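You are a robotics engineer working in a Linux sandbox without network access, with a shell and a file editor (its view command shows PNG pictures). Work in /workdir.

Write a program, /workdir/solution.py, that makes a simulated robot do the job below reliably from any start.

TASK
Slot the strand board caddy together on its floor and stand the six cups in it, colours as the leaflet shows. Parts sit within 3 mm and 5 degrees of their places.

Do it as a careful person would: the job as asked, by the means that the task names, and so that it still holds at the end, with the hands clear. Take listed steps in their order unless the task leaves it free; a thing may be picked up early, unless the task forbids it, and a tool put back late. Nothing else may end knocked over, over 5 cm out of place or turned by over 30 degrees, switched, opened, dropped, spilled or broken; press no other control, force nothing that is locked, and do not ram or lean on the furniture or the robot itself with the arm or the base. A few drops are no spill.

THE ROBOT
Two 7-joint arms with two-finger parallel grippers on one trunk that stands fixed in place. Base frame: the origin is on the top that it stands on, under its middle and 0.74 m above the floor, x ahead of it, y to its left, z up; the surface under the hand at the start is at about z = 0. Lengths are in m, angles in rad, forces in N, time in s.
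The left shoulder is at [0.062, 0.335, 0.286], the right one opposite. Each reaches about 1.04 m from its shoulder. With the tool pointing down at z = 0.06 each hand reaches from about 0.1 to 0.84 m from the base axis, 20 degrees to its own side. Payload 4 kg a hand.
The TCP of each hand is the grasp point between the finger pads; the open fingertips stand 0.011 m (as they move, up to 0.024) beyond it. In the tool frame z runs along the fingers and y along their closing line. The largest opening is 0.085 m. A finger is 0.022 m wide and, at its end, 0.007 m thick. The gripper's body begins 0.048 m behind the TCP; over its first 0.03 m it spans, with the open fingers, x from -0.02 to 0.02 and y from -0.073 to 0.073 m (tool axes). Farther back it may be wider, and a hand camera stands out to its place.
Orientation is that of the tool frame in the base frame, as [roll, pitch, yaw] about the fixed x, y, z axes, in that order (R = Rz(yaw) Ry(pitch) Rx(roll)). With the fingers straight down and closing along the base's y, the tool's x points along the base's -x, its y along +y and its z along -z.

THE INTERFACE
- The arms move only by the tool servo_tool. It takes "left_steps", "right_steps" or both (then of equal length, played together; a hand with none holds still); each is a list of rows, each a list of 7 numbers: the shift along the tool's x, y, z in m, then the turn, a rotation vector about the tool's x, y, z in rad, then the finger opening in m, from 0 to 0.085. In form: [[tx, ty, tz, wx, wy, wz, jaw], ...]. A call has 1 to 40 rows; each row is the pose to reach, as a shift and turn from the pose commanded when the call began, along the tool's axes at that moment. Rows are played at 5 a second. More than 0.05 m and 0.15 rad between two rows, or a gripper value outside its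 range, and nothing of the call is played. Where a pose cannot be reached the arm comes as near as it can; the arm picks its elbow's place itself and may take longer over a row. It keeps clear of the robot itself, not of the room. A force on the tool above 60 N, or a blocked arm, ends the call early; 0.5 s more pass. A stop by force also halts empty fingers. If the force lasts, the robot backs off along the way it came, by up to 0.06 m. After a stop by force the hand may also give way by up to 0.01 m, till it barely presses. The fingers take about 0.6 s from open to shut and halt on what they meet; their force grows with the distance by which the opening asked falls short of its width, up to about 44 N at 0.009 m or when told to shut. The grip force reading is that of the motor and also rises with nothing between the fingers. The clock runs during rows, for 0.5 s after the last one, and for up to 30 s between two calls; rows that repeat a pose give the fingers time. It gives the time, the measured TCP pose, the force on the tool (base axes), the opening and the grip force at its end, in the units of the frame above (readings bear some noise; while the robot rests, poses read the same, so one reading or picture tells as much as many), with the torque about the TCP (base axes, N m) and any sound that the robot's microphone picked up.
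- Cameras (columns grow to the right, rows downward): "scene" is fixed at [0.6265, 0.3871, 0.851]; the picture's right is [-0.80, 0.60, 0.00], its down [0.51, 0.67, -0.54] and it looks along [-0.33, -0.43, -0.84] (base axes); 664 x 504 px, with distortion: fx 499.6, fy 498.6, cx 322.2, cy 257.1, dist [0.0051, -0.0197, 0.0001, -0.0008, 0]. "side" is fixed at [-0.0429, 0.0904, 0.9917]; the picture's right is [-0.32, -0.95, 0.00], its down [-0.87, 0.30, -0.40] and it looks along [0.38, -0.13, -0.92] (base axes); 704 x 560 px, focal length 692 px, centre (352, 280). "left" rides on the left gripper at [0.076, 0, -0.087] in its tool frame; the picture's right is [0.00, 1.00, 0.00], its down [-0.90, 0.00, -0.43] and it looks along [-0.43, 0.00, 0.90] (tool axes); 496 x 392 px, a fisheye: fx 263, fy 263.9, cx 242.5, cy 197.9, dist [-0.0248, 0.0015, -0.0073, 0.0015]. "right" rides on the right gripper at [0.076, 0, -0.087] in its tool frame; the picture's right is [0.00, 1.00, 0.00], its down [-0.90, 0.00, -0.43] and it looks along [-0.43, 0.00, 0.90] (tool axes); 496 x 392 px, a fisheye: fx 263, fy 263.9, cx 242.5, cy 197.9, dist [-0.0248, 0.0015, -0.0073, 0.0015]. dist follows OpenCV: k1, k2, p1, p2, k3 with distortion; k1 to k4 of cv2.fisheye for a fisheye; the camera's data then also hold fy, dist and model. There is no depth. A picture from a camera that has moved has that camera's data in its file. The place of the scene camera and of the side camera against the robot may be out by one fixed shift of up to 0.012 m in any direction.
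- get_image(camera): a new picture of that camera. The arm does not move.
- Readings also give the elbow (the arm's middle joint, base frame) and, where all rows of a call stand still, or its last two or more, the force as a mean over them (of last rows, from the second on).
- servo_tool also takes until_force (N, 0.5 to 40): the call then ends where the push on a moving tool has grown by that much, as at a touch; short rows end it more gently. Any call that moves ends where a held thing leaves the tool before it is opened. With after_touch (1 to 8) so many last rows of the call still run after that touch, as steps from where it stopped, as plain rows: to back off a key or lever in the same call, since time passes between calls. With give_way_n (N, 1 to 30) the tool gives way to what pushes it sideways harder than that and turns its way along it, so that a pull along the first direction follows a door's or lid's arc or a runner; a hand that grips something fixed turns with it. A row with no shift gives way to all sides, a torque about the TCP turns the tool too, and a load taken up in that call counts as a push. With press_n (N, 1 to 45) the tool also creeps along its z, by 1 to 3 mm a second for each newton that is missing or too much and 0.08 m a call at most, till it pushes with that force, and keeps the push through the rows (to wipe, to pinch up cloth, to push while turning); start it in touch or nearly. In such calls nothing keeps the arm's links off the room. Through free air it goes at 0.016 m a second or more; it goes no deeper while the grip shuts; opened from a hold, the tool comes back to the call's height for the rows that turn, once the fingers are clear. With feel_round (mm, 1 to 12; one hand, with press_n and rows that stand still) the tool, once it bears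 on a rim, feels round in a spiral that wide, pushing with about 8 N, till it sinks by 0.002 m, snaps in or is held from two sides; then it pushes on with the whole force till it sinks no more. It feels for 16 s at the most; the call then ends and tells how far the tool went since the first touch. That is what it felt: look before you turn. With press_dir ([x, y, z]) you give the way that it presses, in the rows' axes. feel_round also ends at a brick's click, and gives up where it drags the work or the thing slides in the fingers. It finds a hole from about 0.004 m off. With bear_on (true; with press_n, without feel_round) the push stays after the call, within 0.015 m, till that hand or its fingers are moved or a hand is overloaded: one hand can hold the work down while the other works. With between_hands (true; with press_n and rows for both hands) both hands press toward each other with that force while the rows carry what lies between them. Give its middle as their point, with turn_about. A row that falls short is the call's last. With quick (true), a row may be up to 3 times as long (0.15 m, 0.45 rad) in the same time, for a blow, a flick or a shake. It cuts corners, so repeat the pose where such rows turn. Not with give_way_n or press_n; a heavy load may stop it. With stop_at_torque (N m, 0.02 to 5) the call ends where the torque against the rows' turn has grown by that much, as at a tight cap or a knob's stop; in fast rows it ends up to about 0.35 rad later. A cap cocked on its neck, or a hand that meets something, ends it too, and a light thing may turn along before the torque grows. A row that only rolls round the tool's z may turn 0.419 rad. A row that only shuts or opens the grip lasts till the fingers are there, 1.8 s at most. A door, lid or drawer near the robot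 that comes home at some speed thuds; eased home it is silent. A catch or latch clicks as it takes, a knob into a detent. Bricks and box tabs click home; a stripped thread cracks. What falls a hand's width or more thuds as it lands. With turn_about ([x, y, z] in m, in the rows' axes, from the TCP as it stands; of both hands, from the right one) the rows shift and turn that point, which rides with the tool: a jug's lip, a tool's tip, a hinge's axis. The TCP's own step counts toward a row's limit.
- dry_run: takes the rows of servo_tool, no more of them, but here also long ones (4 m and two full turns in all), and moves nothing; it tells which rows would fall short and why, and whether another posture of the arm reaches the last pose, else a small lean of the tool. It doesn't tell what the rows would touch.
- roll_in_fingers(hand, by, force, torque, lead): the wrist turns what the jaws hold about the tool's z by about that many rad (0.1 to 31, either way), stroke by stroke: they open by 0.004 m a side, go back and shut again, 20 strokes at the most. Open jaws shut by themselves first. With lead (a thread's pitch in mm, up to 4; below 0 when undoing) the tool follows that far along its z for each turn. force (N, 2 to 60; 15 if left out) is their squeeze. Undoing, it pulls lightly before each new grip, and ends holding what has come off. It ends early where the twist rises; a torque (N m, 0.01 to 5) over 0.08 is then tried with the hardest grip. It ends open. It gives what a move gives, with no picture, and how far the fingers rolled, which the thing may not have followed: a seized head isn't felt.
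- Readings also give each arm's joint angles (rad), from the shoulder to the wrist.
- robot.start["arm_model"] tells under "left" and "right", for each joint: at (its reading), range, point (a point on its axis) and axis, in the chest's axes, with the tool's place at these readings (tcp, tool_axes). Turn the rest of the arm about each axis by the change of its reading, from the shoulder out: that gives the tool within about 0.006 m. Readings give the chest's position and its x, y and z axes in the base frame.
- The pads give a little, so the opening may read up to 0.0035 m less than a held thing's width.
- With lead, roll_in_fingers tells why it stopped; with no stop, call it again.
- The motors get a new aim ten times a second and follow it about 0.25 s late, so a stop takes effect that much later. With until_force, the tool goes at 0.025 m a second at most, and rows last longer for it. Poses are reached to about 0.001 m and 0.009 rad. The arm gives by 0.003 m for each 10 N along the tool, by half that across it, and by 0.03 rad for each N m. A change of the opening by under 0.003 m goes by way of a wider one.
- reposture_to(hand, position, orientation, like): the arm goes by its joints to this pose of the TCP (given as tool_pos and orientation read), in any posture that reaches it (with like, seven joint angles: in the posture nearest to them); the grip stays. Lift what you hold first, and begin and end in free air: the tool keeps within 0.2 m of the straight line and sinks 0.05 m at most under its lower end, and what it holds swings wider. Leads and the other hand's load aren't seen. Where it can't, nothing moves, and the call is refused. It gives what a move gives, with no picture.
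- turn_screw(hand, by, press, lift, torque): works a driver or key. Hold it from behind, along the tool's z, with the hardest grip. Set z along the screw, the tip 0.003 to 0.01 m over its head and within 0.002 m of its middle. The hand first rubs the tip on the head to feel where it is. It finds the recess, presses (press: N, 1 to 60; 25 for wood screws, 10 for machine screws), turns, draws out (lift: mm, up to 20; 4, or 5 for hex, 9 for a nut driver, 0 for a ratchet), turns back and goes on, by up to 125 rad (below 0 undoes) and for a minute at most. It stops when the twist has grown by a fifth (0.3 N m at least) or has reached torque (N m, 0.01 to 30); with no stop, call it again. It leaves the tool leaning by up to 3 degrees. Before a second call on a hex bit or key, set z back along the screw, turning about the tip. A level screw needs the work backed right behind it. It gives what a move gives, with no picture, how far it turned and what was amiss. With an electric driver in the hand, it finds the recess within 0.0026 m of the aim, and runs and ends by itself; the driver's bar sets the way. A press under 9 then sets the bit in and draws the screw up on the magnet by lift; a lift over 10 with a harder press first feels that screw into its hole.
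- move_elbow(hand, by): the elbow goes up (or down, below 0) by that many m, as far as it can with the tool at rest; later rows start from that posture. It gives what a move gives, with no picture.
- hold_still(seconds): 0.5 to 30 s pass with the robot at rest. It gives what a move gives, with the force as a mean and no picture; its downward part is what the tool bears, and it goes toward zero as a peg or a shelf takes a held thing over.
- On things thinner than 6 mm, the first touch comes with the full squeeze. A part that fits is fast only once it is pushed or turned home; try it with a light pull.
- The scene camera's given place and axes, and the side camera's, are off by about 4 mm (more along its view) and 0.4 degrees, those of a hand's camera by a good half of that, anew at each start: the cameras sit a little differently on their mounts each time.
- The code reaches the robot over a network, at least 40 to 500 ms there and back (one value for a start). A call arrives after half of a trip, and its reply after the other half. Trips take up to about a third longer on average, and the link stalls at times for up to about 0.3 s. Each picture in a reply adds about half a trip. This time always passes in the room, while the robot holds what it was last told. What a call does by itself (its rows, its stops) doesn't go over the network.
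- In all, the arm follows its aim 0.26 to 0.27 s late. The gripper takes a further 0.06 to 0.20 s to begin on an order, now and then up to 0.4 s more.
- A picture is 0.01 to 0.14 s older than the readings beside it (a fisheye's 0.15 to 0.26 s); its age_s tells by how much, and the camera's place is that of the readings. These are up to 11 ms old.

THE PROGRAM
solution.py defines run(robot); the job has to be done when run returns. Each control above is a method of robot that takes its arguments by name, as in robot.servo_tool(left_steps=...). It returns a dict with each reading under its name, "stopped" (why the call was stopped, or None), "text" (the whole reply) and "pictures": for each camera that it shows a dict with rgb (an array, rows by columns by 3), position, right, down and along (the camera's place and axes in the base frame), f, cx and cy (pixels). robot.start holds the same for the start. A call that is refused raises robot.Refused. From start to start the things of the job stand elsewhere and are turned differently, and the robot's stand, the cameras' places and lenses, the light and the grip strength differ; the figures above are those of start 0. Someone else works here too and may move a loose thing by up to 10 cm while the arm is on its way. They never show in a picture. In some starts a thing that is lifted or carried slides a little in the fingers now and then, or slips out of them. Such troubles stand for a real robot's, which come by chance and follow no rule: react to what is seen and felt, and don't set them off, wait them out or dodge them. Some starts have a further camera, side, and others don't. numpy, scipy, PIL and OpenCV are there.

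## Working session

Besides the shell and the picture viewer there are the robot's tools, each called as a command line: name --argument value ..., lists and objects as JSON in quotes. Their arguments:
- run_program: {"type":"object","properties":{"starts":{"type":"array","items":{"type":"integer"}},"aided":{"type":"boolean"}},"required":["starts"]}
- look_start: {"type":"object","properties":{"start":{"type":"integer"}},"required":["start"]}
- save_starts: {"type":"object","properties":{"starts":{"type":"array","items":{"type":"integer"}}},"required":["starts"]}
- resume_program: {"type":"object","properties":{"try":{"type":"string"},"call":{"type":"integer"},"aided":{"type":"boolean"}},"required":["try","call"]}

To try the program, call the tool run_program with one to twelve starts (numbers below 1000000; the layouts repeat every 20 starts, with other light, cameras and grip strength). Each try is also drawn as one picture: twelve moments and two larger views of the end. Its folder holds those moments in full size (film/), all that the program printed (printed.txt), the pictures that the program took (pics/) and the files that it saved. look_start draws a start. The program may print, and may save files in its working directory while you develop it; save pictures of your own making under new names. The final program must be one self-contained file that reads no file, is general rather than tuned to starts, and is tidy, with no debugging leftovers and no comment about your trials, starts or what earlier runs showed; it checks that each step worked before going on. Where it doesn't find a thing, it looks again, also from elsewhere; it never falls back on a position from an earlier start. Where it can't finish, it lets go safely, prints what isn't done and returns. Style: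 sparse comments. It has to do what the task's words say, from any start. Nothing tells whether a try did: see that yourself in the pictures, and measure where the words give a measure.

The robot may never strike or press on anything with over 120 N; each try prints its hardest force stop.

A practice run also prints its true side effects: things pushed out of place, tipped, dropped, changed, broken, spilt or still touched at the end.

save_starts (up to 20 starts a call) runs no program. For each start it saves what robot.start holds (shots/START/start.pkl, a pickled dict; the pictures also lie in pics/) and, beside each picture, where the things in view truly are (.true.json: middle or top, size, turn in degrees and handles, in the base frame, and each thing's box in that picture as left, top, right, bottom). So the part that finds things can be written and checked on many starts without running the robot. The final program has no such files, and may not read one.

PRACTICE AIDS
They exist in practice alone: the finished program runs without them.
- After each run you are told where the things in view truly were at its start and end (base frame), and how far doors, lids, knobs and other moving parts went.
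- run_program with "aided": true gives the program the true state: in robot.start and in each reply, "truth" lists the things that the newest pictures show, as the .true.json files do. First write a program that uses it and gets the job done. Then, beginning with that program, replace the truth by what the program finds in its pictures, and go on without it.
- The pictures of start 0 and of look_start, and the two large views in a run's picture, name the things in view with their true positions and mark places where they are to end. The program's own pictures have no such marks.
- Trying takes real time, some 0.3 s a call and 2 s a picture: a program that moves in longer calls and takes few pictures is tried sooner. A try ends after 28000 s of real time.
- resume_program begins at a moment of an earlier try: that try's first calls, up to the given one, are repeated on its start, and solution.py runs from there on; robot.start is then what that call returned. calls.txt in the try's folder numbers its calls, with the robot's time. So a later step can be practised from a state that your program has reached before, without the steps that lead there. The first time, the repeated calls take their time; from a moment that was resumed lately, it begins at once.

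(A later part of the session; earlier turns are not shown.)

```bash
cd /workdir; cat src/d_motion.py src/e_driver.py
```

```text
# ---------------------------------------------------------------- arms

HAND_LENGTH, SAG = 0.3095, 0.012
POLE = [((0, 0, 0.1), (-0.14, 0, 0.57), 0.022), ((-0.14, 0, 0.57), (-0.13, 0, 0.8), 0.03),
        ((-0.11, -0.03, 0.84), (-0.11, 0.03, 0.84), 0.07)]


class Arm:
    def __init__(self, name, start):
        model, chest = start['arm_model'][name], np.array(start['chest position'])
        self.name, self.sign = name, np.sign(-model['axis'][6][2] * model['tool_axes'][2][2])
        self.zero, self.limits = np.array(model['at']), np.array(model['range'])
        self.points, self.axes = np.array(model['point']) + chest, unit(np.array(model['axis']))
        self.home = frame(model['tcp'] + chest, Rotation.from_matrix(np.array(model['tool_axes']).T).as_rotvec())
        self.shoulder = np.r_[self.points[0, :2], self.points[1, 2]]
        self.mount, self.jaw, self.held, self.grip, self.grain = Mount(), 0.085, None, None, None
        self.update(start)
        self.aim, self.camera = self.pose, inv(self.pose) @ camera_pose(start['pictures'][name])
        inward = -0.15 * np.sign(self.shoulder[1])
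        self.ready, self.parked = self.from_polar(0.36, inward, 0.42, 0, 0, 0), self.from_polar(0.2, inward, 0.82, 0, 0, 1.25)
        q = np.array([0, 0.3, 0, 1.5, 0, 1.34, 0])
        self.ready_joints = self.elbow_up(self.reach(q, self.sweep(q, self.forward(q)[0], self.ready)))
        self.park_joints = self.reach(self.ready_joints, self.sweep(self.ready_joints, self.ready, self.parked))

    def update(self, reply):
        def get(key):
            return np.array(reply[f'{self.name}_{key}'], float)
        self.pose = frame(get('tool_pos'), Rotation.from_euler('xyz', get('orientation')).as_rotvec())
        self.joints, self.force, self.moment = get('joint angles'), get('force'), get('moment')
        self.opening = float(get('opening'))

    def forward(self, q):
        turns = Rotation.from_rotvec(self.axes * (q - self.zero)[:, None]).as_matrix()
        T, points, axes = np.eye(4), np.zeros((7, 3)), np.zeros((7, 3))
        for i in range(7):
            points[i], axes[i] = T[:3, :3] @ self.points[i] + T[:3, 3], T[:3, :3] @ self.axes[i]
            T[:3, :3] = T[:3, :3] @ turns[i]
            T[:3, 3] = points[i] - T[:3, :3] @ self.points[i]
        return T @ self.home, points, axes

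    @staticmethod
    def jacobian(T, points, axes):
        return np.vstack([np.cross(axes, T[:3, 3] - points).T, axes.T])

    def in_range(self, q, spare=0.0):
        room = np.minimum(q - self.limits[:, 0], self.limits[:, 1] - q) - spare
        return np.all(room > (0.15, 0.1, 0.15, 0.02, 0.15, 0.05, 0.15)) and q[3] > 0.3 + 3 * spare

    def follow(self, q, goal):
        """The joints after a short move by least joint motion, as the arm makes it; None if out of range."""
        for _ in range(8):
            T, points, axes = self.forward(q)
            error = np.r_[goal[:3, 3] - T[:3, 3], Rotation.from_matrix(goal[:3, :3] @ T[:3, :3].T).as_rotvec()]
            if np.abs(error).max() < 5e-4:
                return q if self.in_range(q) else None
            J = self.jacobian(T, points, axes)
            q = q + J.T @ np.linalg.solve(J @ J.T + 1e-4 * np.eye(6), error)
        return None

    def elbow(self, q):
        return self.forward(q)[1][3]

    def elbow_up(self, q):
        """The posture for the same tool pose with the elbow at its highest."""
        goal = self.forward(q)[0]
        for _ in range(40):
            way = 0.12 * np.linalg.svd(self.jacobian(*self.forward(q)))[2][-1]
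            near = [p for p in (self.follow(q + way, goal), self.follow(q - way, goal)) if p is not None]
            best = max([q] + near, key=lambda p: self.elbow(p)[2])
            if best is q:
                break
            q = best
        return q

    def capsules(self, q):
        """Column, upper arm, forearm, wrist and hand."""
        T, p, _ = self.forward(q)
        return [(self.shoulder * (1, 1, 0), self.shoulder, 0.048), (p[1], p[3], 0.055), (p[3], p[5], 0.05),
                (p[5], apply(T, (0, 0, -0.15)), 0.048), (apply(T, (0.015, 0, -0.15)), apply(T, (0.015, 0, -0.05)), 0.085)]

    def polar(self, T):
        """Wrist radius and bearing from the shoulder, tool height, tool yaw against the bearing, and tool lean."""
        wrist = apply(T, (0, 0, -HAND_LENGTH)) - self.shoulder
        bearing = np.arctan2(wrist[1], wrist[0])
        axis = np.cross((0, 0, -1), T[:3, 2])
        lean = unit(axis) * np.arctan2(np.linalg.norm(axis), -T[2, 2])
        upright = frame(turn=-lean) @ T
        return np.r_[np.hypot(*wrist[:2]), bearing, T[2, 3], wrap(heading(upright) - bearing), (lean @ upright[:3, :3])[:2]]

    def from_polar(self, radius, bearing, z, yaw, *lean):
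        T = flat(0, 0, bearing + yaw) @ DOWN @ frame(turn=(*lean, 0))
        T[:3, 3] = self.shoulder + radius * np.array([np.cos(bearing), np.sin(bearing), 0]) + HAND_LENGTH * T[:3, 2]
        T[2, 3] = z
        return T

    def sweep(self, q, start, goal, bulge=0.0, step=0.04, turn=0.13, upright=False):
        """Poses round the shoulder, with the tool turning the way that the wrist allows, maybe upright at half way."""
        a, b = self.polar(start), self.polar(goal)
        a[3] = self.sign * q[6] + wrap(a[3] - self.sign * q[6])
        out = np.r_[4 * bulge, 0, 0, 0, -2 * upright * (a + b)[4:]]
        return paced(lambda f: self.from_polar(*(a + f * (b - a) + f * (1 - f) * out)), step, turn)

    def reach(self, q, poses):
        for T in poses:
            q = None if q is None else self.follow(q, T)
        return q

    def strain(self, T):
        """A rough cost of a tool pose; infinite where it is out of reach."""
        radius, bearing, _, yaw, *lean = self.polar(T)
        span = np.linalg.norm(apply(T, (0, 0, -HAND_LENGTH)) - self.shoulder)
        if not 0.256 < span < 0.715 or radius < 0.12 or abs(yaw) > 2.85 or abs(bearing) > 2.2 or T[2, 2] > 0.1:
            return np.inf
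        other_column = np.linalg.norm(apply(T, gripper(0.04)[1][::4])[:, :2] - self.shoulder[:2] * (1, -1), axis=1).min()
        excess = np.maximum(0, [(0.31 - span) / 0.05, (span - 0.64) / 0.07, (abs(yaw) - 2.0) / 0.7, np.hypot(*lean) - 0.3,
                                (0.076 - other_column) / 0.007])
        return excess @ excess


def raised(T, dz):
    return shift(z=dz) @ T


def blend(A, B):
    turn = twist(inv(A) @ B)
    return lambda f: A @ frame(f * turn[:3], f * turn[3:])


def paced(way, step, turn):
    """Poses along way(0..1), at most step and turn apart, eased in and out."""
    marks = np.linspace(0, 1, 13)
    poses = [way(f) for f in marks]
    strides = np.array([apart(a, b) for a, b in zip(poses, poses[1:])])
    effort = np.r_[0, np.cumsum(np.maximum(strides[:, 0] / step, strides[:, 1] / turn))]
    if effort[-1] < 1e-3:
        return []
    for n in itertools.count(1):
        pace = np.minimum(1, np.minimum(np.arange(1, n + 1), np.arange(n, 0, -1)) / 2.5)
        if pace.sum() >= effort[-1]:
            return [way(f) for f in np.interp(np.cumsum(pace) / pace.sum(), effort / effort[-1], marks)]


def straight(A, B, step=0.03, turn=0.1):
    return paced(blend(A, B), step, turn)


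def segment_gap(points, a, b):
    a, along = np.asarray(a, float), np.subtract(b, a)
    t = np.clip((points - a) @ along / (along @ along), 0, 1)
    return np.linalg.norm(points - a - t[:, None] * along, axis=1)


class Room:
    """What one arm must keep clear of. Plans are made with room to spare."""

    def __init__(self, bodies, capsules, walls, spare=False):
        self.spare = spare
        self.bodies = [(placed_planes(b.shape.planes, b.pose), apply(b.pose, b.shape.corners)) for b in bodies]
        self.bodies = [(planes, c.min(axis=0), c.max(axis=0)) for planes, c in self.bodies]
        self.capsules, self.walls = POLE + capsules, walls
        self.other_arm = [(a, b, radius + 0.007) for a, b, radius in capsules]

    def gap(self, points, within):
        best = min(points[:, 2].min() + 0.002, (self.walls - points[:, :2]).min())
        for planes, low, high in self.bodies:
            near = points[np.all((points > low - within) & (points < high + within), axis=1)]
            if len(near):
                best = min(best, gaps(planes, near).min())
        return best

    def robot_gap(self, points, own):
        return min(segment_gap(points, a, b).min() - r for a, b, r in self.capsules + own)

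    def hand_clear(self, arm, T, jaw, margin, own=()):
        points = apply(T, gripper(jaw)[1])
        column = (arm.shoulder * (1, 1, 0), arm.shoulder, 0.052)
        return self.gap(points, 0.02) > margin and self.robot_gap(points[::3], [column, *own, *self.other_arm]) > 0.004 + 0.002 * self.spare

    def clear(self, arm, q, T, jaw, margin, load=None, sag=0.0):
        if not arm.in_range(q, 0.06 * self.spare):
            return False
        links, extra = arm.capsules(q), 0.006 * self.spare
        for i, (a, b, radius) in enumerate(links[1:4]):
            points = np.linspace(a, b, 12)
            if min(self.gap(points, 0.08), self.robot_gap(points, links[:1] if i == 2 else []) - 0.01) < radius + 0.008 + extra:
                return False
        if not self.hand_clear(arm, T, jaw, margin, links[1:2]):
            return False
        if load is not None:
            points = apply(T, load)
            points = np.vstack([points, points - (0, 0, sag)]) if sag else points
            return self.gap(points, 0.02) > margin and self.robot_gap(points, links[:2]) > 0.015
        return True

    def trace(self, arm, q, poses, jaw, margin, load=None, sag=0.0):
        """The joints at the end of these poses, or None if one is out of reach or not clear."""
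        for T in poses:
            q = arm.follow(q, T)
            if q is None or not self.clear(arm, q, T, jaw, margin, load, sag):
                return None
        return q

    def ridge(self, poses, points, margin):
        """The poses, each raised no more than it takes for these points of the tool to pass over things."""
        def need(T):
            hull = np.vstack([apply(T, points), apply(T, points) - (0, 0, SAG)])
            return next((rise for rise in np.arange(0, 0.2, 0.02) if self.gap(hull + (0, 0, rise), 0.02) > margin), 0.2)
        rows = np.arange(len(poses))
        ramps = np.array([need(T) for T in poses]) - 0.017 * np.maximum(0, np.abs(rows[:, None] - rows) - 1)
        rises = np.convolve(np.pad(ramps.max(axis=1), 1, 'edge'), np.ones(3) / 3, 'valid')
        return [raised(T, rise) for T, rise in zip(poses, rises)]

    def crossings(self, arm, q, start, goal, jaw, load, margin):
        """Ways across to try; a load is carried as low as it can be."""
        pace = (0.04, 0.13) if load is None else (0.03, 0.11)
        lowest = max(start[2, 3], goal[2, 3]) if max(start[2, 3], goal[2, 3]) < 0.25 else min(start[2, 3], goal[2, 3])
        styles = [(0, False)] + [(0, True)] * int(max(start[2, 2], goal[2, 2]) > -0.97) + [(0.1, False), (-0.1, False)]
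        for bulge, upright in styles:
            if load is not None:
                points = np.vstack([gripper(jaw)[1], load])
                ends = [goal] + [shift(0.012 * np.cos(a), 0.012 * np.sin(a)) @ goal for a in np.arange(8) * np.pi / 4]
                end = max(ends, key=lambda T: min(margin + 0.001, self.gap(apply(T, points), 0.02)))
                yield self.ridge([start] + arm.sweep(q, start, end, bulge, *pace, upright), points, margin)
            for rise in (0, 0.03, 0.06, 0.1, 0.15, 0.22):
                over = [raised(T, max(0, lowest + rise - T[2, 3])) for T in (start, goal)]
                yield over[:1] + arm.sweep(q, *over, bulge, *pace, upright)

    def route(self, arm, q, start, goal, jaw, load=None):
        """The lowest clear way up, across and down: its poses and the joints at its end, or None."""
        step, spare = 0.04 if load is None else 0.03, 0.002 * self.spare
        end = arm.reach(q, arm.sweep(q, start, goal, 0, 0.08, 0.3))
        if end is not None and not self.clear(arm, end, goal, jaw, 0.001, load):
            return None
        for across in self.crossings(arm, q, start, goal, jaw, load, 0.013 + spare):
            legs = [(straight(start, across[0], step), -0.002, 0), (across[1:], 0.013 + spare, SAG),
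                    (straight(across[-1], goal, step), 0.001 + spare, 0)]
            end = q
            for poses, margin, sag in legs:
                end = None if end is None else self.trace(arm, end, poses, jaw, margin, load, sag)
            if end is not None:
                return [T for leg in legs for T in leg[0]], end
        return None


class Driver:
    """Moves the arms and takes pictures."""

    def __init__(self, robot):
        self.robot = robot
        self.arms = [Arm(name, robot.start) for name in ('left', 'right')]
        self.fixed = {name: Mount() for name in robot.start['pictures'] if name not in ('left', 'right')}
        self.things = [Body('foot', np.eye(4), colour='robot')]
        self.walls = np.array([0.68, max(0.435, self.arms[0].pose[1, 3] + 0.3)])
        self.reply, self.active, self.latest = robot.start, None, None

    def other(self, arm):
        return self.arms[1 - self.arms.index(arm)]

    def note(self, reply):
        self.reply = reply
        for arm in self.arms:
            arm.update(reply)
        return reply['stopped']

    def room(self, arm, without=None):
        other = self.other(arm)
        bodies = [b for b in self.things if b not in (without, arm.held)] + [hand_body(other.pose, other.opening)]
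        return Room(bodies, other.capsules(other.joints)[:4], self.walls)

    def play(self, arm, poses, rest=0, **options):
        """Follow the poses; gives the reason if the arm was stopped."""
        poses, stopped = list(poses) or [arm.aim], None
        poses += poses[-1:] * rest
        while poses and not stopped:
            n = next((i for i, T in enumerate(poses[:40]) if apart(arm.aim, T)[1] > 2.9), 40)
            part, poses = poses[:n], poses[n:]
            way = [arm.aim] + part
            rows = [[*map(float, twist(inv(arm.aim) @ T)), float(arm.jaw)] for T in part]
            stopped = self.note(self.robot.servo_tool(**{arm.name + '_steps': rows}, **options))
            if stopped and 'lies on the row' in stopped:
                marks = [blend(a, b)(f) for a, b in zip(way, way[1:]) for f in np.linspace(0, 1, 11)]
                arm.aim = min(marks, key=lambda T: np.dot(apart(T, arm.pose), (1, 0.02)))
            else:
                arm.aim = arm.pose if stopped else part[-1]
            LOG('stopped', arm, stopped, options)
            self.check_holds(arm, way)
        return stopped

    def check_holds(self, moved, way):
        for arm in self.arms:
            if arm.held and arm.opening < 0.5 * arm.grip.width:
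                way = way if arm is moved else [arm.pose]
                now = np.argmin([apart(T, arm.pose)[0] for T in way])
                raise Lost(arm, [way[max(0, now - rows)][:3, 3] for rows in (3, 9, 0)])

    @staticmethod
    def trim(arm, share=1.0):
        """In free air, take up what the commanded pose has drifted from the measured one."""
        arm.aim = blend(arm.aim, arm.pose)(share)

    def settle(self, arm, goal, slack=0.004):
        for _ in range(4):
            if np.all(np.less(apart(arm.pose, goal), (slack, 6 * slack))):
                self.trim(arm, 0.7)
                return True
            before = arm.pose
            if self.play(arm, [arm.aim], rest=3):
                return False
            if np.all(np.less(apart(arm.pose, before), (0.0004, 0.002))):
                if apart(arm.pose, goal)[0] > 0.03:
                    break
                self.trim(arm)
                if self.play(arm, straight(arm.aim, goal), rest=2):
                    return False
        self.trim(arm)
        return np.all(np.less(apart(arm.pose, goal), (2 * slack, 12 * slack)))

    def glide(self, arm, poses):
        stopped = self.play(arm, poses, rest=3)
        if stopped:
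            raise Trouble(f'the {arm.name} arm was stopped on its way: {stopped}')

    def rise(self, arm, height, way=(0, 0, 1)):
        """Straight up, or along the given way, slowly at first."""
        clear, end = (shift(*np.multiply(way, d)) @ arm.aim for d in (min(height, 0.03), height))
        self.play(arm, straight(arm.aim, clear, 0.008) + straight(clear, end), rest=2)

    def lift_elbow(self, arm, slack):
        way = arm.elbow(arm.elbow_up(arm.joints)) - arm.elbow(arm.joints)
        if np.linalg.norm(way) > slack:
            with contextlib.suppress(self.robot.Refused):
                self.note(self.robot.move_elbow(hand=arm.name, by=float(way[2] + 0.02)))
            self.trim(arm)

    def travel(self, arm, goal, jaw=None):
        """Go to a pose through free air; False if there is no clear way."""
        width = arm.opening if arm.held else jaw or arm.jaw
        load = None if arm.held is None else apply(arm.held.local, arm.held.shape.skin)
        room = self.room(arm)
        for attempt in range(5):
            self.lift_elbow(arm, 0.015 if attempt else 0.08)
            if found := room.route(arm, arm.joints, arm.aim, goal, width, load):
                arm.jaw = jaw or arm.jaw
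                self.glide(arm, found[0])
                LOG('joints', arm, found[1])
                return self.settle(arm, goal)
            if attempt in (1, 2, 3):  # The elbow drifts on a long way: go half of it and lift the elbow anew.
                if not (ideal := room.route(arm, arm.elbow_up(arm.joints), arm.aim, goal, width, load)):
                    break
                half = ideal[0][:len(ideal[0]) // 2]
                if room.trace(arm, arm.joints, half, width, -0.002, load) is not None:
                    LOG('say', 'NOTE half way')
                    arm.jaw = jaw or arm.jaw
                    self.glide(arm, half)
        return False

    def set_jaw(self, arm, jaw):
        arm.jaw = jaw
        self.play(arm, [arm.aim], rest=3)

    def as_view(self, name, picture):
        links = POLE + [link for arm in self.arms for link in arm.capsules(arm.joints)[:3 if arm.name == name else 5]]
        if name in self.fixed:
            return View(picture, self.fixed[name], links=links)
        arm = next(arm for arm in self.arms if arm.name == name)
        arm.pose = camera_pose(picture) @ inv(arm.camera)
        return View(picture, arm.mount, arm.pose, arm.opening, links)

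    def view(self, name):
        self.latest = self.as_view(name, self.robot.get_image(camera=name)['pictures'][name])
        return self.latest

    def unpark(self, arm):
        if apart(arm.aim, arm.parked)[0] < 0.03:
            self.glide(arm, arm.sweep(arm.joints, arm.aim, arm.ready))

    def get_ready(self, arm):
        """Draw the hand up and in, and bring the arm to its ready pose with the elbow on top."""
        radius, bearing, z, *turn = arm.polar(arm.aim)
        self.glide(arm, straight(arm.aim, arm.from_polar(min(radius, 0.48), bearing, max(z, 0.38), *turn)))
        twisted = arm.joints[1] < 0 or abs(arm.joints[2]) > 1
        if twisted or not self.travel(arm, arm.ready) or np.abs(arm.joints - arm.ready_joints).max() > 0.7:
            self.reposture(arm)

    def reposture(self, arm):
        orientation = Rotation.from_matrix(arm.ready[:3, :3]).as_euler('xyz')
        try:
            self.note(self.robot.reposture_to(hand=arm.name, position=arm.ready[:3, 3].tolist(), orientation=orientation.tolist(), like=arm.ready_joints.tolist()))
        except self.robot.Refused as refusal:
            raise Trouble(f'the {arm.name} arm cannot get out of the way') from refusal
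        LOG('say', 'NOTE reposture', arm.name, arm.joints.round(2), arm.ready_joints.round(2))
        self.trim(arm)

    def park(self, arm):
        if apart(arm.aim, arm.parked)[0] > 0.03:
            if not self.travel(arm, arm.ready):
                raise Trouble(f'the {arm.name} arm cannot get out of the way')
            self.lift_elbow(arm, 0.015)
            self.glide(arm, arm.sweep(arm.joints, arm.aim, arm.parked))
```

```bash
cd /workdir; cat src/f_watch.py src/g_plan.py
```

```text
# ---------------------------------------------------------------- keeping track

IN_FINGERS = np.array([0.003, 0.0005, 0.006, 0.005, 0.06, 0.005])


class Watcher(Driver):
    """Finds the things and follows where they go."""

    def family(self, root):
        return [b for b in self.things if root in lineage(b)]

    def roots(self):
        return [b for b in self.things if b.parent is None and not b.astray and b.kind not in ('foot', 'leaflet')]

    def over(self, arm, point, z, yaw):
        way = point[:2] - arm.shoulder[:2]
        return arm.from_polar(np.clip(np.linalg.norm(way), 0.24, 0.64), np.arctan2(way[1], way[0]), z, yaw, 0, 0)

    def survey(self):
        views = [self.as_view(name, picture) for name, picture in self.robot.start['pictures'].items()]
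        for arm in sorted(self.arms, key=lambda a: a.pose[1, 3] / a.shoulder[1]):
            self.get_ready(arm)
        for radius, bearing, yaw in ((0.27, -0.35, 1.9), (0.3, -0.6, -1.0), (0.4, 0.0, -1.9)):
            for arm in self.arms:
                side = np.sign(arm.shoulder[1])
                for goal in (arm.from_polar(radius, bearing * side, 0.42, yaw * side, 0, 0), arm.ready):
                    if self.travel(arm, goal):
                        views.append(self.view(arm.name))
            views += [self.view(name) for name in self.fixed]
            found = Findings(views)
            LOG('survey', views, found)
            if not found.missing:
                break
        else:
            raise Trouble('not found: ' + ', '.join(found.missing))
        self.found, self.floor, self.rack, self.walls = found, found.floor, found.rack, found.table
        self.things += [found.floor, found.rack] + found.boards + found.cups + found.leaflets
        for arm in sorted(self.arms, key=lambda a: -np.linalg.norm(a.shoulder - self.rack.pose[:3, 3])):
            self.take_arm(arm)
            self.calibrate(arm)

    def calibrate(self, arm):
        """See the floor from four sides to learn how the hand's camera sits."""
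        for _ in range(3):
            views = []
            for yaw, z, back in ((1.9, 0.13, 0.0), (0.6, 0.2, 0.09), (-0.6, 0.13, 0.0), (-1.9, 0.2, 0.09)):
                goal = self.over(arm, self.floor.pose[:3, 3], z, yaw)
                if any(self.travel(arm, goal @ shift(x), 0.085) for x in (back, 0)):
                    views.append(self.view(arm.name))
            fit = Fit(views, [self.floor], self.things, {self.floor: PLANAR, arm.mount: MOUNT_PLAY}, ROUGH)
            LOG('calibrate', arm, views, fit)
            if len(views) > 1 and min(fit.agreement(view=view)[0] for view in views) > 0.6:
                return
            fit.undo()
            self.search(arm, self.floor)
        raise Trouble(f'the {arm.name} camera does not agree with itself on the floor')

    def take_arm(self, arm):
        self.park(self.other(arm))
        self.unpark(arm)
        self.active = arm

    def rate(self, view, root, reaches):
        """Fit a thing to a view; gives how well its edges and colours bear the fit out, from 0 to 2."""
        family = self.family(root)
        fit = Fit([view], family, self.things, {root: PLANAR}, reaches)
        agreement, count = fit.agreement()
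        self.last_fit = fit  # LOG
        return (agreement + likeness([view], family, self.things)[0]) * (count > 14 and agreement > 0.35)

    def locate(self, view, root, reaches=ROUGH):
        """Measure a thing where it was, or else find it round there."""
        was = root.local
        best_score, best = self.rate(view, root, reaches), root.local
        LOG('look', None, view, self.last_fit)
        if best_score < 1.65:
            chart = Chart([view], was[:2, 3] - 0.32, was[:2, 3] + 0.32)
            twins = [b for b in self.things if b is not root and (b.kind, b.colour) == (root.kind, root.colour)]
            for _, T in standing_guesses(chart, root, 3):
                for turn in {'cup': (0, 0.5, -0.5), 'floor': (0,), 'rack': np.arange(4) * np.pi / 2}[root.kind]:
                    root.local = T @ flat(0, 0, turn)
                    score = self.rate(view, root, ROUGH) - 0.05
                    free = all(apart(root.pose, b.pose)[0] > 0.04 for b in twins) and apart(root.pose, was)[0] < 0.2
                    if free and score > best_score and likeness([view], self.family(root), self.things)[1] > 0.3:
                        best, best_score = root.local, score
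            LOG('say', 'refind', str(root), mm(inv(was) @ best), best_score)
        root.local = best if best_score > 1.25 else was
        return best_score > 1.25

    def search(self, arm, root):
        """Look for a thing from higher up and from other sides."""
        for z, yaw in ((0.3, 0.0), (0.34, 1.7), (0.34, -1.7)):
            if self.travel(arm, self.over(arm, root.pose[:3, 3], z, yaw)):
                if self.locate(self.view(arm.name), root):
                    return
        if root.kind != 'cup':
            raise Trouble(f'the {root} is not to be seen')
        self.find_fallen(arm, root, [root.middle])

    def stereo_pairs(self, arm, spot, height):
        pairs = []
        for yaw in (1.9, 0, -1.9):
            goals = [self.over(arm, spot, height, yaw) @ shift(0.024, y) for y in (-0.025, 0.025)]
            pairs.append([self.view(arm.name) for goal in goals if self.travel(arm, goal, 0.085)])
        return [pair for pair in pairs if len(pair) == 2]

    def find_fallen(self, arm, body, spots):
        """Find a thing that may lie anyhow, first near these spots and then all round them."""
        body.parent, body.astray = None, True
        self.things = [b for b in self.things if b is not body]
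        spots = list(spots) + [spots[0] + (x, y, 0) for x, y in ((0, 0.2), (0, -0.2), (0.15, 0), (-0.15, 0))]
        for attempt in range(8):
            spot = np.r_[spots[0][:2], 0.03]
            if attempt > 1:
                arm = min(self.arms, key=lambda a: abs(np.linalg.norm(a.shoulder - spot) - 0.5) + 0.15 * (a is arm) * (attempt == 2))
            self.take_arm(arm)
            pairs = self.stereo_pairs(arm, spot, 0.2) or self.stereo_pairs(arm, spot, 0.3)
            for view in itertools.chain(*pairs): LOG('keep', view, 'fallen')
            for root in self.roots() if pairs else ():
                sights = [likeness(pair[:1], self.family(root), self.things)[1] for pair in pairs]
                if max(sights) > 0.6 and np.linalg.norm(root.middle - spot) < 0.3:
                    self.locate(pairs[np.argmax(sights)][0], root)
            score = (find_cup if body.kind == 'cup' else find_board)(body, pairs, self.things, spot) if pairs else 0
            LOG('say', 'NOTE found', str(body), '%.2f' % score, np.round(body.middle * 1000), body.pose[:3, 2].round(2), 'spot', np.round(spot * 1000))
            off = np.linalg.norm((body.middle - spot)[:2])
            if score > (1.45 if body.kind == 'cup' else 1.0) and off < 0.14:
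                self.things.append(body)
                return
            spots = [body.middle] + spots[1:] if score > 0.9 and off > 0.07 else spots[1:] + spots[:1]
        raise Trouble(f'the {body} has fallen and is not to be seen')

    def look_round(self, arm, body, above, jaw):
        """Measure a thing that is astray from about the pose above its grip; False if it is not as expected."""
        views = [self.view(arm.name) for y in (-0.035, 0.035, 0) if self.travel(arm, above @ shift(0, y), jaw)]
        other = self.other(arm)
        fit = Fit(views, [body], self.things + [hand_body(other.pose, other.opening)], {body: ANY_WAY / 3}, ROUGH)
        LOG('look', arm, views, fit)
        agreement, count = fit.agreement()
        if agreement < 0.5 or count < 30:
            fit.undo()
        return agreement >= 0.5 and count >= 30

    def watch(self, view):
        """Follow things that are no longer where they stood; gives those that cannot be found in this view."""
        gone = []
        for root in self.roots():
            share, sight = likeness([view], self.family(root), self.things)
            if sight > 0.5 and share < 0.5 + 0.1 * (root.kind != 'cup'):
                LOG('say', 'amiss', str(root), share, sight)
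                if not self.locate(view, root):
                    gone.append(root)
        return gone

    def follow_held(self, arm, view):
        body = arm.held
        was = body.local
        if arm.grain is None:
            pads = Body('cup', np.eye(4), arm)
            body.parent = pads
            fit = Fit([view], [body], self.things, {pads: IN_FINGERS}, ROUGH[1:])
            match, slid = fit.agreement()[0], np.any(np.greater(apart(was, pads.local @ was), (0.003, 0.055)))
            body.parent, body.local = arm, pads.local @ was if slid and match > 0.6 else was
        else:
            pose, match = arm.grain.slid(view, was)
            body.local = pose if match > 0.25 else was
        LOG('held', body, was, match)

    def glance(self, arm, root):
        """Measure anew what the hand holds and the thing that it touches."""
        view = self.view(arm.name)
        self.follow_held(arm, view)
        fit = Fit([view], self.family(root), self.things, {root: PLANAR}, FINE)
        LOG('look', arm, view, fit)
        if fit.agreement()[0] < 0.55:
            fit.undo()

    def look(self, arm, root, reaches=FINE):
        """Measure a thing, and what the hand holds, anew; False if the thing was far from where it stood."""
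        view, was = self.view(arm.name), root.pose
        if arm.held:
            self.follow_held(arm, view)
        gone = self.watch(view) if self.locate(view, root, reaches) else [root]
        if gone:
            self.rise(arm, 0.05)
        for thing in gone:
            if thing is root or not arm.held:
                self.search(arm, thing)
        gone = [thing for thing in gone if thing is root or not arm.held]
        return not gone and apart(was, root.pose)[0] < 0.012


# ---------------------------------------------------------------- grips and places

LIFT = 0.075


class Grip:
    """A tool pose in a thing's frame, with the opening to come with and the width between the pads."""

    def __init__(self, pad, inset, jaw, width, cost, drop=0.0):
        self.pose = pad @ shift(z=inset - tip_reach(width))
        self.jaw, self.width, self.cost, self.drop = jaw, width, cost, drop


def board_grips(kind):
    top, depths = {'side': (WALL, (0.035, 0.028)), 'cross': (WALL, (0.024,)), 'handle': (0.12, (0.036, 0.024))}[kind]
    for depth, flip, lean in itertools.product(depths, (0, np.pi), (0, 0.17, -0.17, 0.35, -0.35, 0.52, -0.52)):
        height = top - depth + 0.012 * np.cos(lean) + 0.011 * abs(np.sin(lean))
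        yield Grip(pointing_down((0, 0, height), flip, lean), 0.012, 0.022, THICK, 6 * lean ** 2 + 60 * (depths[0] - depth))


def cup_grips():
    slope = CUP_HALF * (1 - CUP_TAPER) / CUP_TOP
    for drop, quarter, lean in itertools.product((0.007, 0), range(4), (0, 0.2, -0.2, 0.45, -0.45, 0.7, -0.7)):
        turn, cost = flat(0, 0, quarter * np.pi / 2), 10 * lean ** 2 + (drop == 0)
        height = CUP_TOP - 0.0142 - drop + 0.007 * np.cos(lean) + 0.011 * abs(np.sin(lean))
        yield Grip(turn @ pointing_down((0, 0, height), 0, lean), 0.007, 0.066, 2 * CUP_HALF, cost, drop)
        wall = turn @ frame((0, CUP_HALF - 0.001 - slope * drop, height), (-slope, 0, 0))
        for flip in (0, np.pi):
            yield Grip(wall @ pointing_down((0, 0, 0), flip, lean), 0.007, 0.014, 0.0028, 0.7 + cost, drop)


def rough_board_grips(kind):
    """Across the board's width from either face, and across its thickness from all round."""
    spans = {'side': [(0.063, -TAB, WALL), (0.015, 0, WALL)], 'cross': [(0.047, 0, WALL), (0.018, 0, WALL)],
             'handle': [(0.025, 0.1, 0.12), (0.014, 0, 0.074), (0.103, 0, WALL)]}[kind]
    for (x, low, high), end, face, flip, lean in itertools.product(spans, (-1, 1), (-1, 1), (0, np.pi), (0, 0.3, -0.3)):
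        pad = frame((end * x, 0, (low + high) / 2), (face * np.pi / 2, 0, 0)) @ pointing_down((0, 0, 0.011 * abs(np.sin(lean))), flip, lean)
        for inset, spare in ((0.009, 0.011), (0.002, 0.011)):
            yield Grip(pad, inset, min(0.085, high - low + spare), high - low, 150 * x ** 2 + 12 * lean ** 2 + 0.5 * (inset < 0.005))
    shape = SHAPES[kind]
    patch = np.array(list(itertools.product(np.arange(-0.01, 0.011, 0.004), [0], np.arange(-0.026, 0, 0.004))))
    for lean, offset in itertools.product(np.arange(0, 6.2, np.pi / 8), np.arange(-0.09, 0.1, 0.03)):
        for depth in np.arange(-0.12, 0.04, 0.003):
            tip = pointing_down(shape.middle, 0, lean) @ shift(offset, 0, depth)
            if (gaps(shape.planes, apply(tip, patch)) < 0.0005).sum() >= 20:
                yield from (Grip(tip @ flat(0, 0, flip), 0, 0.019, THICK, 0.5 + 150 * (offset ** 2 + depth ** 2)) for flip in (0, np.pi))
                break


def rough_cup_grips():
    for quarter, lean, inset in itertools.product(range(4), np.arange(0, 6.2, np.pi / 12), (0.003, -0.008)):
        yield Grip(pointing_down((0, 0, CUP_TOP / 2), quarter * np.pi / 2, lean), inset, 0.064, 0.0492, 1 + (inset < 0))


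def keeping_off(kind, grips):
    """Those grips in which the hand's body and camera keep off the thing."""
    return [g for g in grips if gaps(gripper(g.width)[0][:5], apply(inv(g.pose), SHAPES[kind].skin)).min() > 0.012]


GRIPS = {kind: keeping_off(kind, cup_grips() if kind == 'cup' else board_grips(kind)) for kind in ('side', 'cross', 'handle', 'cup')}


def rough_grips(kind):
    """Grips that will do to pick up a thing that is astray."""
    return keeping_off(kind, rough_cup_grips() if kind == 'cup' else rough_board_grips(kind))


class Place:
    """Where a thing is to go, in its parent's frame. At entry above that it may first touch; at rim it must fit."""

    def __init__(self, parent, local, entry=0.0, rim=None, aside=0.0, lie=np.eye(4)):
        self.parent, self.local, self.entry, self.aside, self.lie = parent, local, entry, aside, lie
        self.rim = entry if rim is None else rim

    def pose(self, turn, offset=np.eye(4)):
        return (np.eye(4) if self.parent is None else self.parent.pose) @ self.local @ offset @ flat(0, 0, turn) @ self.lie

    def hover(self, turn):
        return self.pose(turn, shift(0, self.aside, self.entry + 0.03))


def lying(kind, roll):
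    """The pose of a thing that rests at the origin, rolled about its x."""
    shape = SHAPES[kind]
    T = frame(turn=(roll, 0, 0)) @ shift(*-shape.middle)
    return raised(T, -apply(T, shape.corners)[:, 2].min())


class Move:
    def __init__(self, arm, body, grip, place, turn):
        self.arm, self.body, self.grip, self.place, self.turn = arm, body, grip, place, turn
        self.drop = grip.drop if place.entry else 0.0

    def short_of_grip(self, distance):
        pick = self.body.pose @ self.grip.pose
        return pick @ shift(z=-distance) if self.body.astray else raised(pick, distance)

    def poses(self):
        """Above the thing, on it, above its place and in its place."""
        put = raised(self.place.pose(self.turn) @ self.grip.pose, self.drop)
        return self.short_of_grip(LIFT), self.short_of_grip(0), self.place.hover(self.turn) @ self.grip.pose, put

    def cost(self, which=(0, 1, 2, 3)):
        poses, total = self.poses(), self.grip.cost
        for i in which:
            total += self.arm.strain(poses[i]) / 2 if np.isfinite(total) else 0
        return total


class Planner(Watcher):
    """Chooses arm, grip and way."""

    def __init__(self, robot):
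        super().__init__(robot)
        self.mishaps, self.known, self.floor_shift = [], {}, None

    def rooms(self, arm, body, joints=None, hands=()):
        """The room with the thing and without it; the other arm is parked unless its joints are given."""
        other = self.other(arm)
        links = other.capsules(other.park_joints) if joints is None else other.capsules(joints)[:4]
        return [Room([b for b in self.things if b is not without] + list(hands), links, self.walls, True) for without in (None, body)]

    def lift_off(self, move, room, pick):
        """The way up with the thing in hand; a loose one may be drawn away from what overhangs it."""
        load = apply(move.body.pose, move.body.shape.skin[::2]) + (0, 0, 0.01)
        slants = [(0, 0)] + [(0.012, 0), (-0.012, 0), (0, 0.012), (0, -0.012)] * (move.body.parent is None)

        def gap(slant):
            return min(0.005, *(room.gap(load + (*slant, z), 0.01) for z in (0.003, 0.03, 0.06)))
        bend = shift(*max(slants, key=gap), 0.015) @ pick
        clear = raised(bend, 0.015)
        return straight(pick, bend, 0.006) + straight(bend, clear, 0.01) + straight(clear, raised(bend, LIFT - 0.015))

    def descent(self, arm, upper, lower, jaw, room, free):
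        """The joints above a pose that the empty hand can get down to, or None."""
        key = arm, room, jaw, tuple(lower.round(4).ravel())
            start = (arm.elbow_up(arm.joints), arm.aim) if arm is self.active else (arm.ready_joints, arm.ready)
            way = free.hand_clear(arm, lower, jaw, 0.002) and room.route(arm, *start, upper, jaw)
            self.known[key] = way[1] if way and free.trace(arm, way[1], straight(upper, lower), jaw, 0.002) is not None else None

    def reaches(self, move, room, free):
        above, pick = move.poses()[:2]
        if free.hand_clear(move.arm, pick, move.grip.width, 0.001):
            return self.descent(move.arm, above, pick, move.grip.jaw, room, free)
        return None

    def feasible(self, move, room, free, onward=None):
        """The joints at the end of the move, or None if it cannot be made."""
        arm, jaw, onward = move.arm, move.grip.jaw, onward or free
        _, pick, hover, put = move.poses()
        if not (free.hand_clear(arm, pick, jaw, 0.002) and onward.hand_clear(arm, put, jaw, 0.002)):
            return None
        if self.descent(arm, hover, put, jaw, onward, onward) is None or (q := self.reaches(move, room, free)) is None:
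            return None
        lifted = self.lift_off(move, onward, pick)[-1]
        q = onward.trace(arm, q, [lifted], jaw, 0.002)
        load = apply(inv(move.grip.pose), move.body.shape.skin)
        way = None if q is None else onward.route(arm, arm.elbow_up(q), lifted, hover, jaw, load)
        return way and onward.trace(arm, way[1], straight(hover, put), jaw, 0.002)

    def plan(self, bodies, places, grips=None, turns=None):
        """The easiest move of one of these things to one of these places, or None."""
        options, rooms, self.known = [], {}, {}
        for arm, body in itertools.product(self.arms, bodies):
            rooms[arm, body] = room, free = self.rooms(arm, body)
            for grip in grips or GRIPS[body.kind]:
                moves = [Move(arm, body, grip, place, turn) for place in places for turn in turns or body.turns]
                if moves and np.isfinite(moves[0].cost((0, 1))) and free.hand_clear(arm, moves[0].poses()[1], grip.jaw, 0.002):
                    for move in moves:
                        yaws = [arm.polar(T)[3] for T in move.poses()[1::2]]
                        extra = 0.5 * (arm is not self.active) + 3 * self.mishaps.count((arm, body, grip))
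                        options.append((move.cost() + extra + 0.05 * abs(yaws[0] - yaws[1]), move))
        options = sorted((option for option in options if np.isfinite(option[0])), key=lambda option: option[0])
        return next((m for _, m in options if self.feasible(m, *rooms[m.arm, m.body]) is not None), None)

    def way_in(self, arm, body, grips, places, room):
        """The easiest move with one of these grips whose end the arm can get to, or None."""
        moves = [Move(arm, body, grip, place, turn) for grip in grips for place in places for turn in body.turns]
        costs = [places.index(move.place) + move.cost((2, 3)) for move in moves]
        moves = [moves[i] for i in np.argsort(costs) if np.isfinite(costs[i])]
        return next((m for m in moves if self.descent(arm, *m.poses()[2:], m.grip.jaw, room, room) is not None), None)

    def hand_over_options(self, giver, body, places):
        taker, (room, free) = self.other(giver), self.rooms(giver, body)
        spots = ((0.38, 0, 0.24), (0.3, 0, 0.3), (0.46, 0, 0.32), (0.38, 0.1, 0.3), (0.38, -0.1, 0.3))
        air = [Place(None, flat(x, y, yaw, z), lie=frame(turn=(roll, 0, 0)) @ shift(*-body.shape.middle))
               for (x, y, z), yaw, roll in itertools.product(spots, np.arange(12) * np.pi / 6, np.arange(-2, 3) * np.pi / 4)]
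        onward = self.rooms(taker, body)[1]
        seconds = [(move, move.cost((2, 3)) + np.array([taker.strain(spot.pose(0) @ grip.pose) for spot in air]))
                   for grip in GRIPS[body.kind] if (move := self.way_in(taker, body, [grip], places, onward))]
        firsts = sorted((Move(giver, body, grip, air[0], 0) for grip in rough_grips(body.kind)), key=lambda m: m.cost((0, 1)))
        count = 0
        for first in firsts:
            grip, cost = first.grip, first.cost((0, 1)) + 3 * self.mishaps.count((giver, body, first.grip))
            if count == 10 or not np.isfinite(cost):
                return
            mates = [s for s in seconds if hands_apart(grip, s[0].grip)] if free.hand_clear(giver, first.poses()[1], grip.jaw, 0.002) else []
            if mates and self.reaches(first, room, free) is not None:
                count += 1
                costs = cost + np.array([giver.strain(spot.pose(0) @ grip.pose) for spot in air]) + [mate[1] for mate in mates]
                for i, j in zip(*np.unravel_index(np.argsort(costs, axis=None)[:12], costs.shape)):
                    yield costs[i, j], Move(giver, body, grip, air[j], 0), mates[i][0], (room, free), onward

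    def plan_hand_over(self, body, places):
        """One arm's move into the air and the other's from there, or None."""
        self.known, was = {}, body.local
        options = [o for giver in self.arms for o in self.hand_over_options(giver, body, places) if np.isfinite(o[0])]
        for _, first, second, rooms, onward in sorted(options, key=lambda option: option[0]):
            joints = self.feasible(first, *rooms)
            if joints is not None:
                body.local, active, self.active = first.place.pose(0), self.active, None
                hand = hand_body(body.local @ first.grip.pose, first.grip.width)
                works = self.feasible(second, *self.rooms(second.arm, body, joints, [hand]), onward) is not None
                body.local, self.active = was, active
                if works:
                    return first, second
        return None

    def table_places(self, body, roll=0.0, count=10):
        """Bare places on the table, those first that both arms reach best."""
        room, lie = Room([b for b in self.things if b is not body], [], self.walls), lying(body.kind, roll)
        size, half = (0.065, 0) if body.kind == 'cup' else (0.08 if body.kind == 'handle' else 0.045, body.shape.corners[:, 0].max() - 0.02)
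        line = np.unique([(x, 0, 0.012) for x in np.linspace(-half, half, 5)], axis=0)
        patch = (line[:, None] + [(r * np.cos(a), r * np.sin(a), 0) for r in (0.02, size / 2, size) for a in np.arange(0, 6.2, 0.3)]).reshape(-1, 3)
        spots = []
        for x, y, turn in itertools.product(np.arange(0.09, 0.66, 0.03), np.arange(-0.51, 0.6, 0.03), range(4 if half else 1)):
            T = flat(x, y, heading(self.floor.pose) + turn * np.pi / 4)
            if all(self.found.bare_round(*p[:2]) > size for p in apply(T, line)):
                if room.gap(apply(T, patch), 0.02) > 0.008 and room.robot_gap(apply(T, patch), []) > 0.03:
                    spots.append((max(abs(np.hypot(*(arm.shoulder[:2] - (x, y))) - 0.42) for arm in self.arms), T))
        spread = []
        for _, T in sorted(spots, key=lambda spot: spot[0]):
            if all(apart(T, other)[0] > 0.055 for other in spread):
                spread.append(T)
        return [Place(None, T, lie=lie) for T in spread[:count]]

    def stations(self, body):
        """Where a thing can be stood for a while."""
        if body.kind == 'cup':
            return self.table_places(body)
        taken = [round(b.local[1, 3] / RACK_PITCH) + 3 for b in self.things if b.parent is self.rack]
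        return [Place(self.rack, rack_slot(i, body.kind), RACK_TOP - RACK_FOOT) for i, made_for in enumerate(RACK_ORDER)
                if i not in taken and (made_for == 'cross') == (body.kind == 'cross')]

    def plan_retrieval(self, body, places):
        """The moves that take a thing that is astray to its place, or at least to where it lies better."""
        for goals in (places, self.stations(body)):
            if move := self.plan([body], goals):
                return [move]
        if body.kind == 'cup':
            moves = self.plan_righting(body)
        else:
            moves = self.plan_hand_over(body, places + self.stations(body)) or self.plan_clearing(body)
        if not moves:
            raise Trouble(f'the {body} lies where no hand can take it')
        return moves

    def plan_clearing(self, body):
        """Stand a board on the bare table, or else lay it there."""
        for roll in (0, np.pi / 2, -np.pi / 2):
            spots = [spot for spot in self.table_places(body, roll) if np.linalg.norm(spot.local[:2, 3] - body.middle[:2]) > 0.05]
            if move := self.plan([body], spots[:5], rough_grips(body.kind)):
                return [move]
        return None

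    def plan_righting(self, body):
        """Stand a cup upright, or else lay it where that can be done."""
        grips, was = rough_grips('cup'), body.local
        if move := self.plan([body], self.table_places(body, 0, 6), grips):
            return [move]
        for spot, turn in itertools.product(self.table_places(body, np.pi / 2, 6), body.turns):
            if move := self.plan([body], [spot], grips, [turn]):
                body.local = spot.pose(turn)
                onward = self.plan([body], self.table_places(body, 0, 3), grips)
                body.local = was
                if onward:
                    return [move]
        return None


def hands_apart(first, second):
    """Whether two hands can come to and hold one thing with these grips."""
    return all(gaps(gripper(first.jaw)[0], apply(inv(first.pose) @ second.pose @ shift(z=-d), gripper(second.jaw)[1])).min() > 0.012
               for d in (0, 0.03, 0.06))
```

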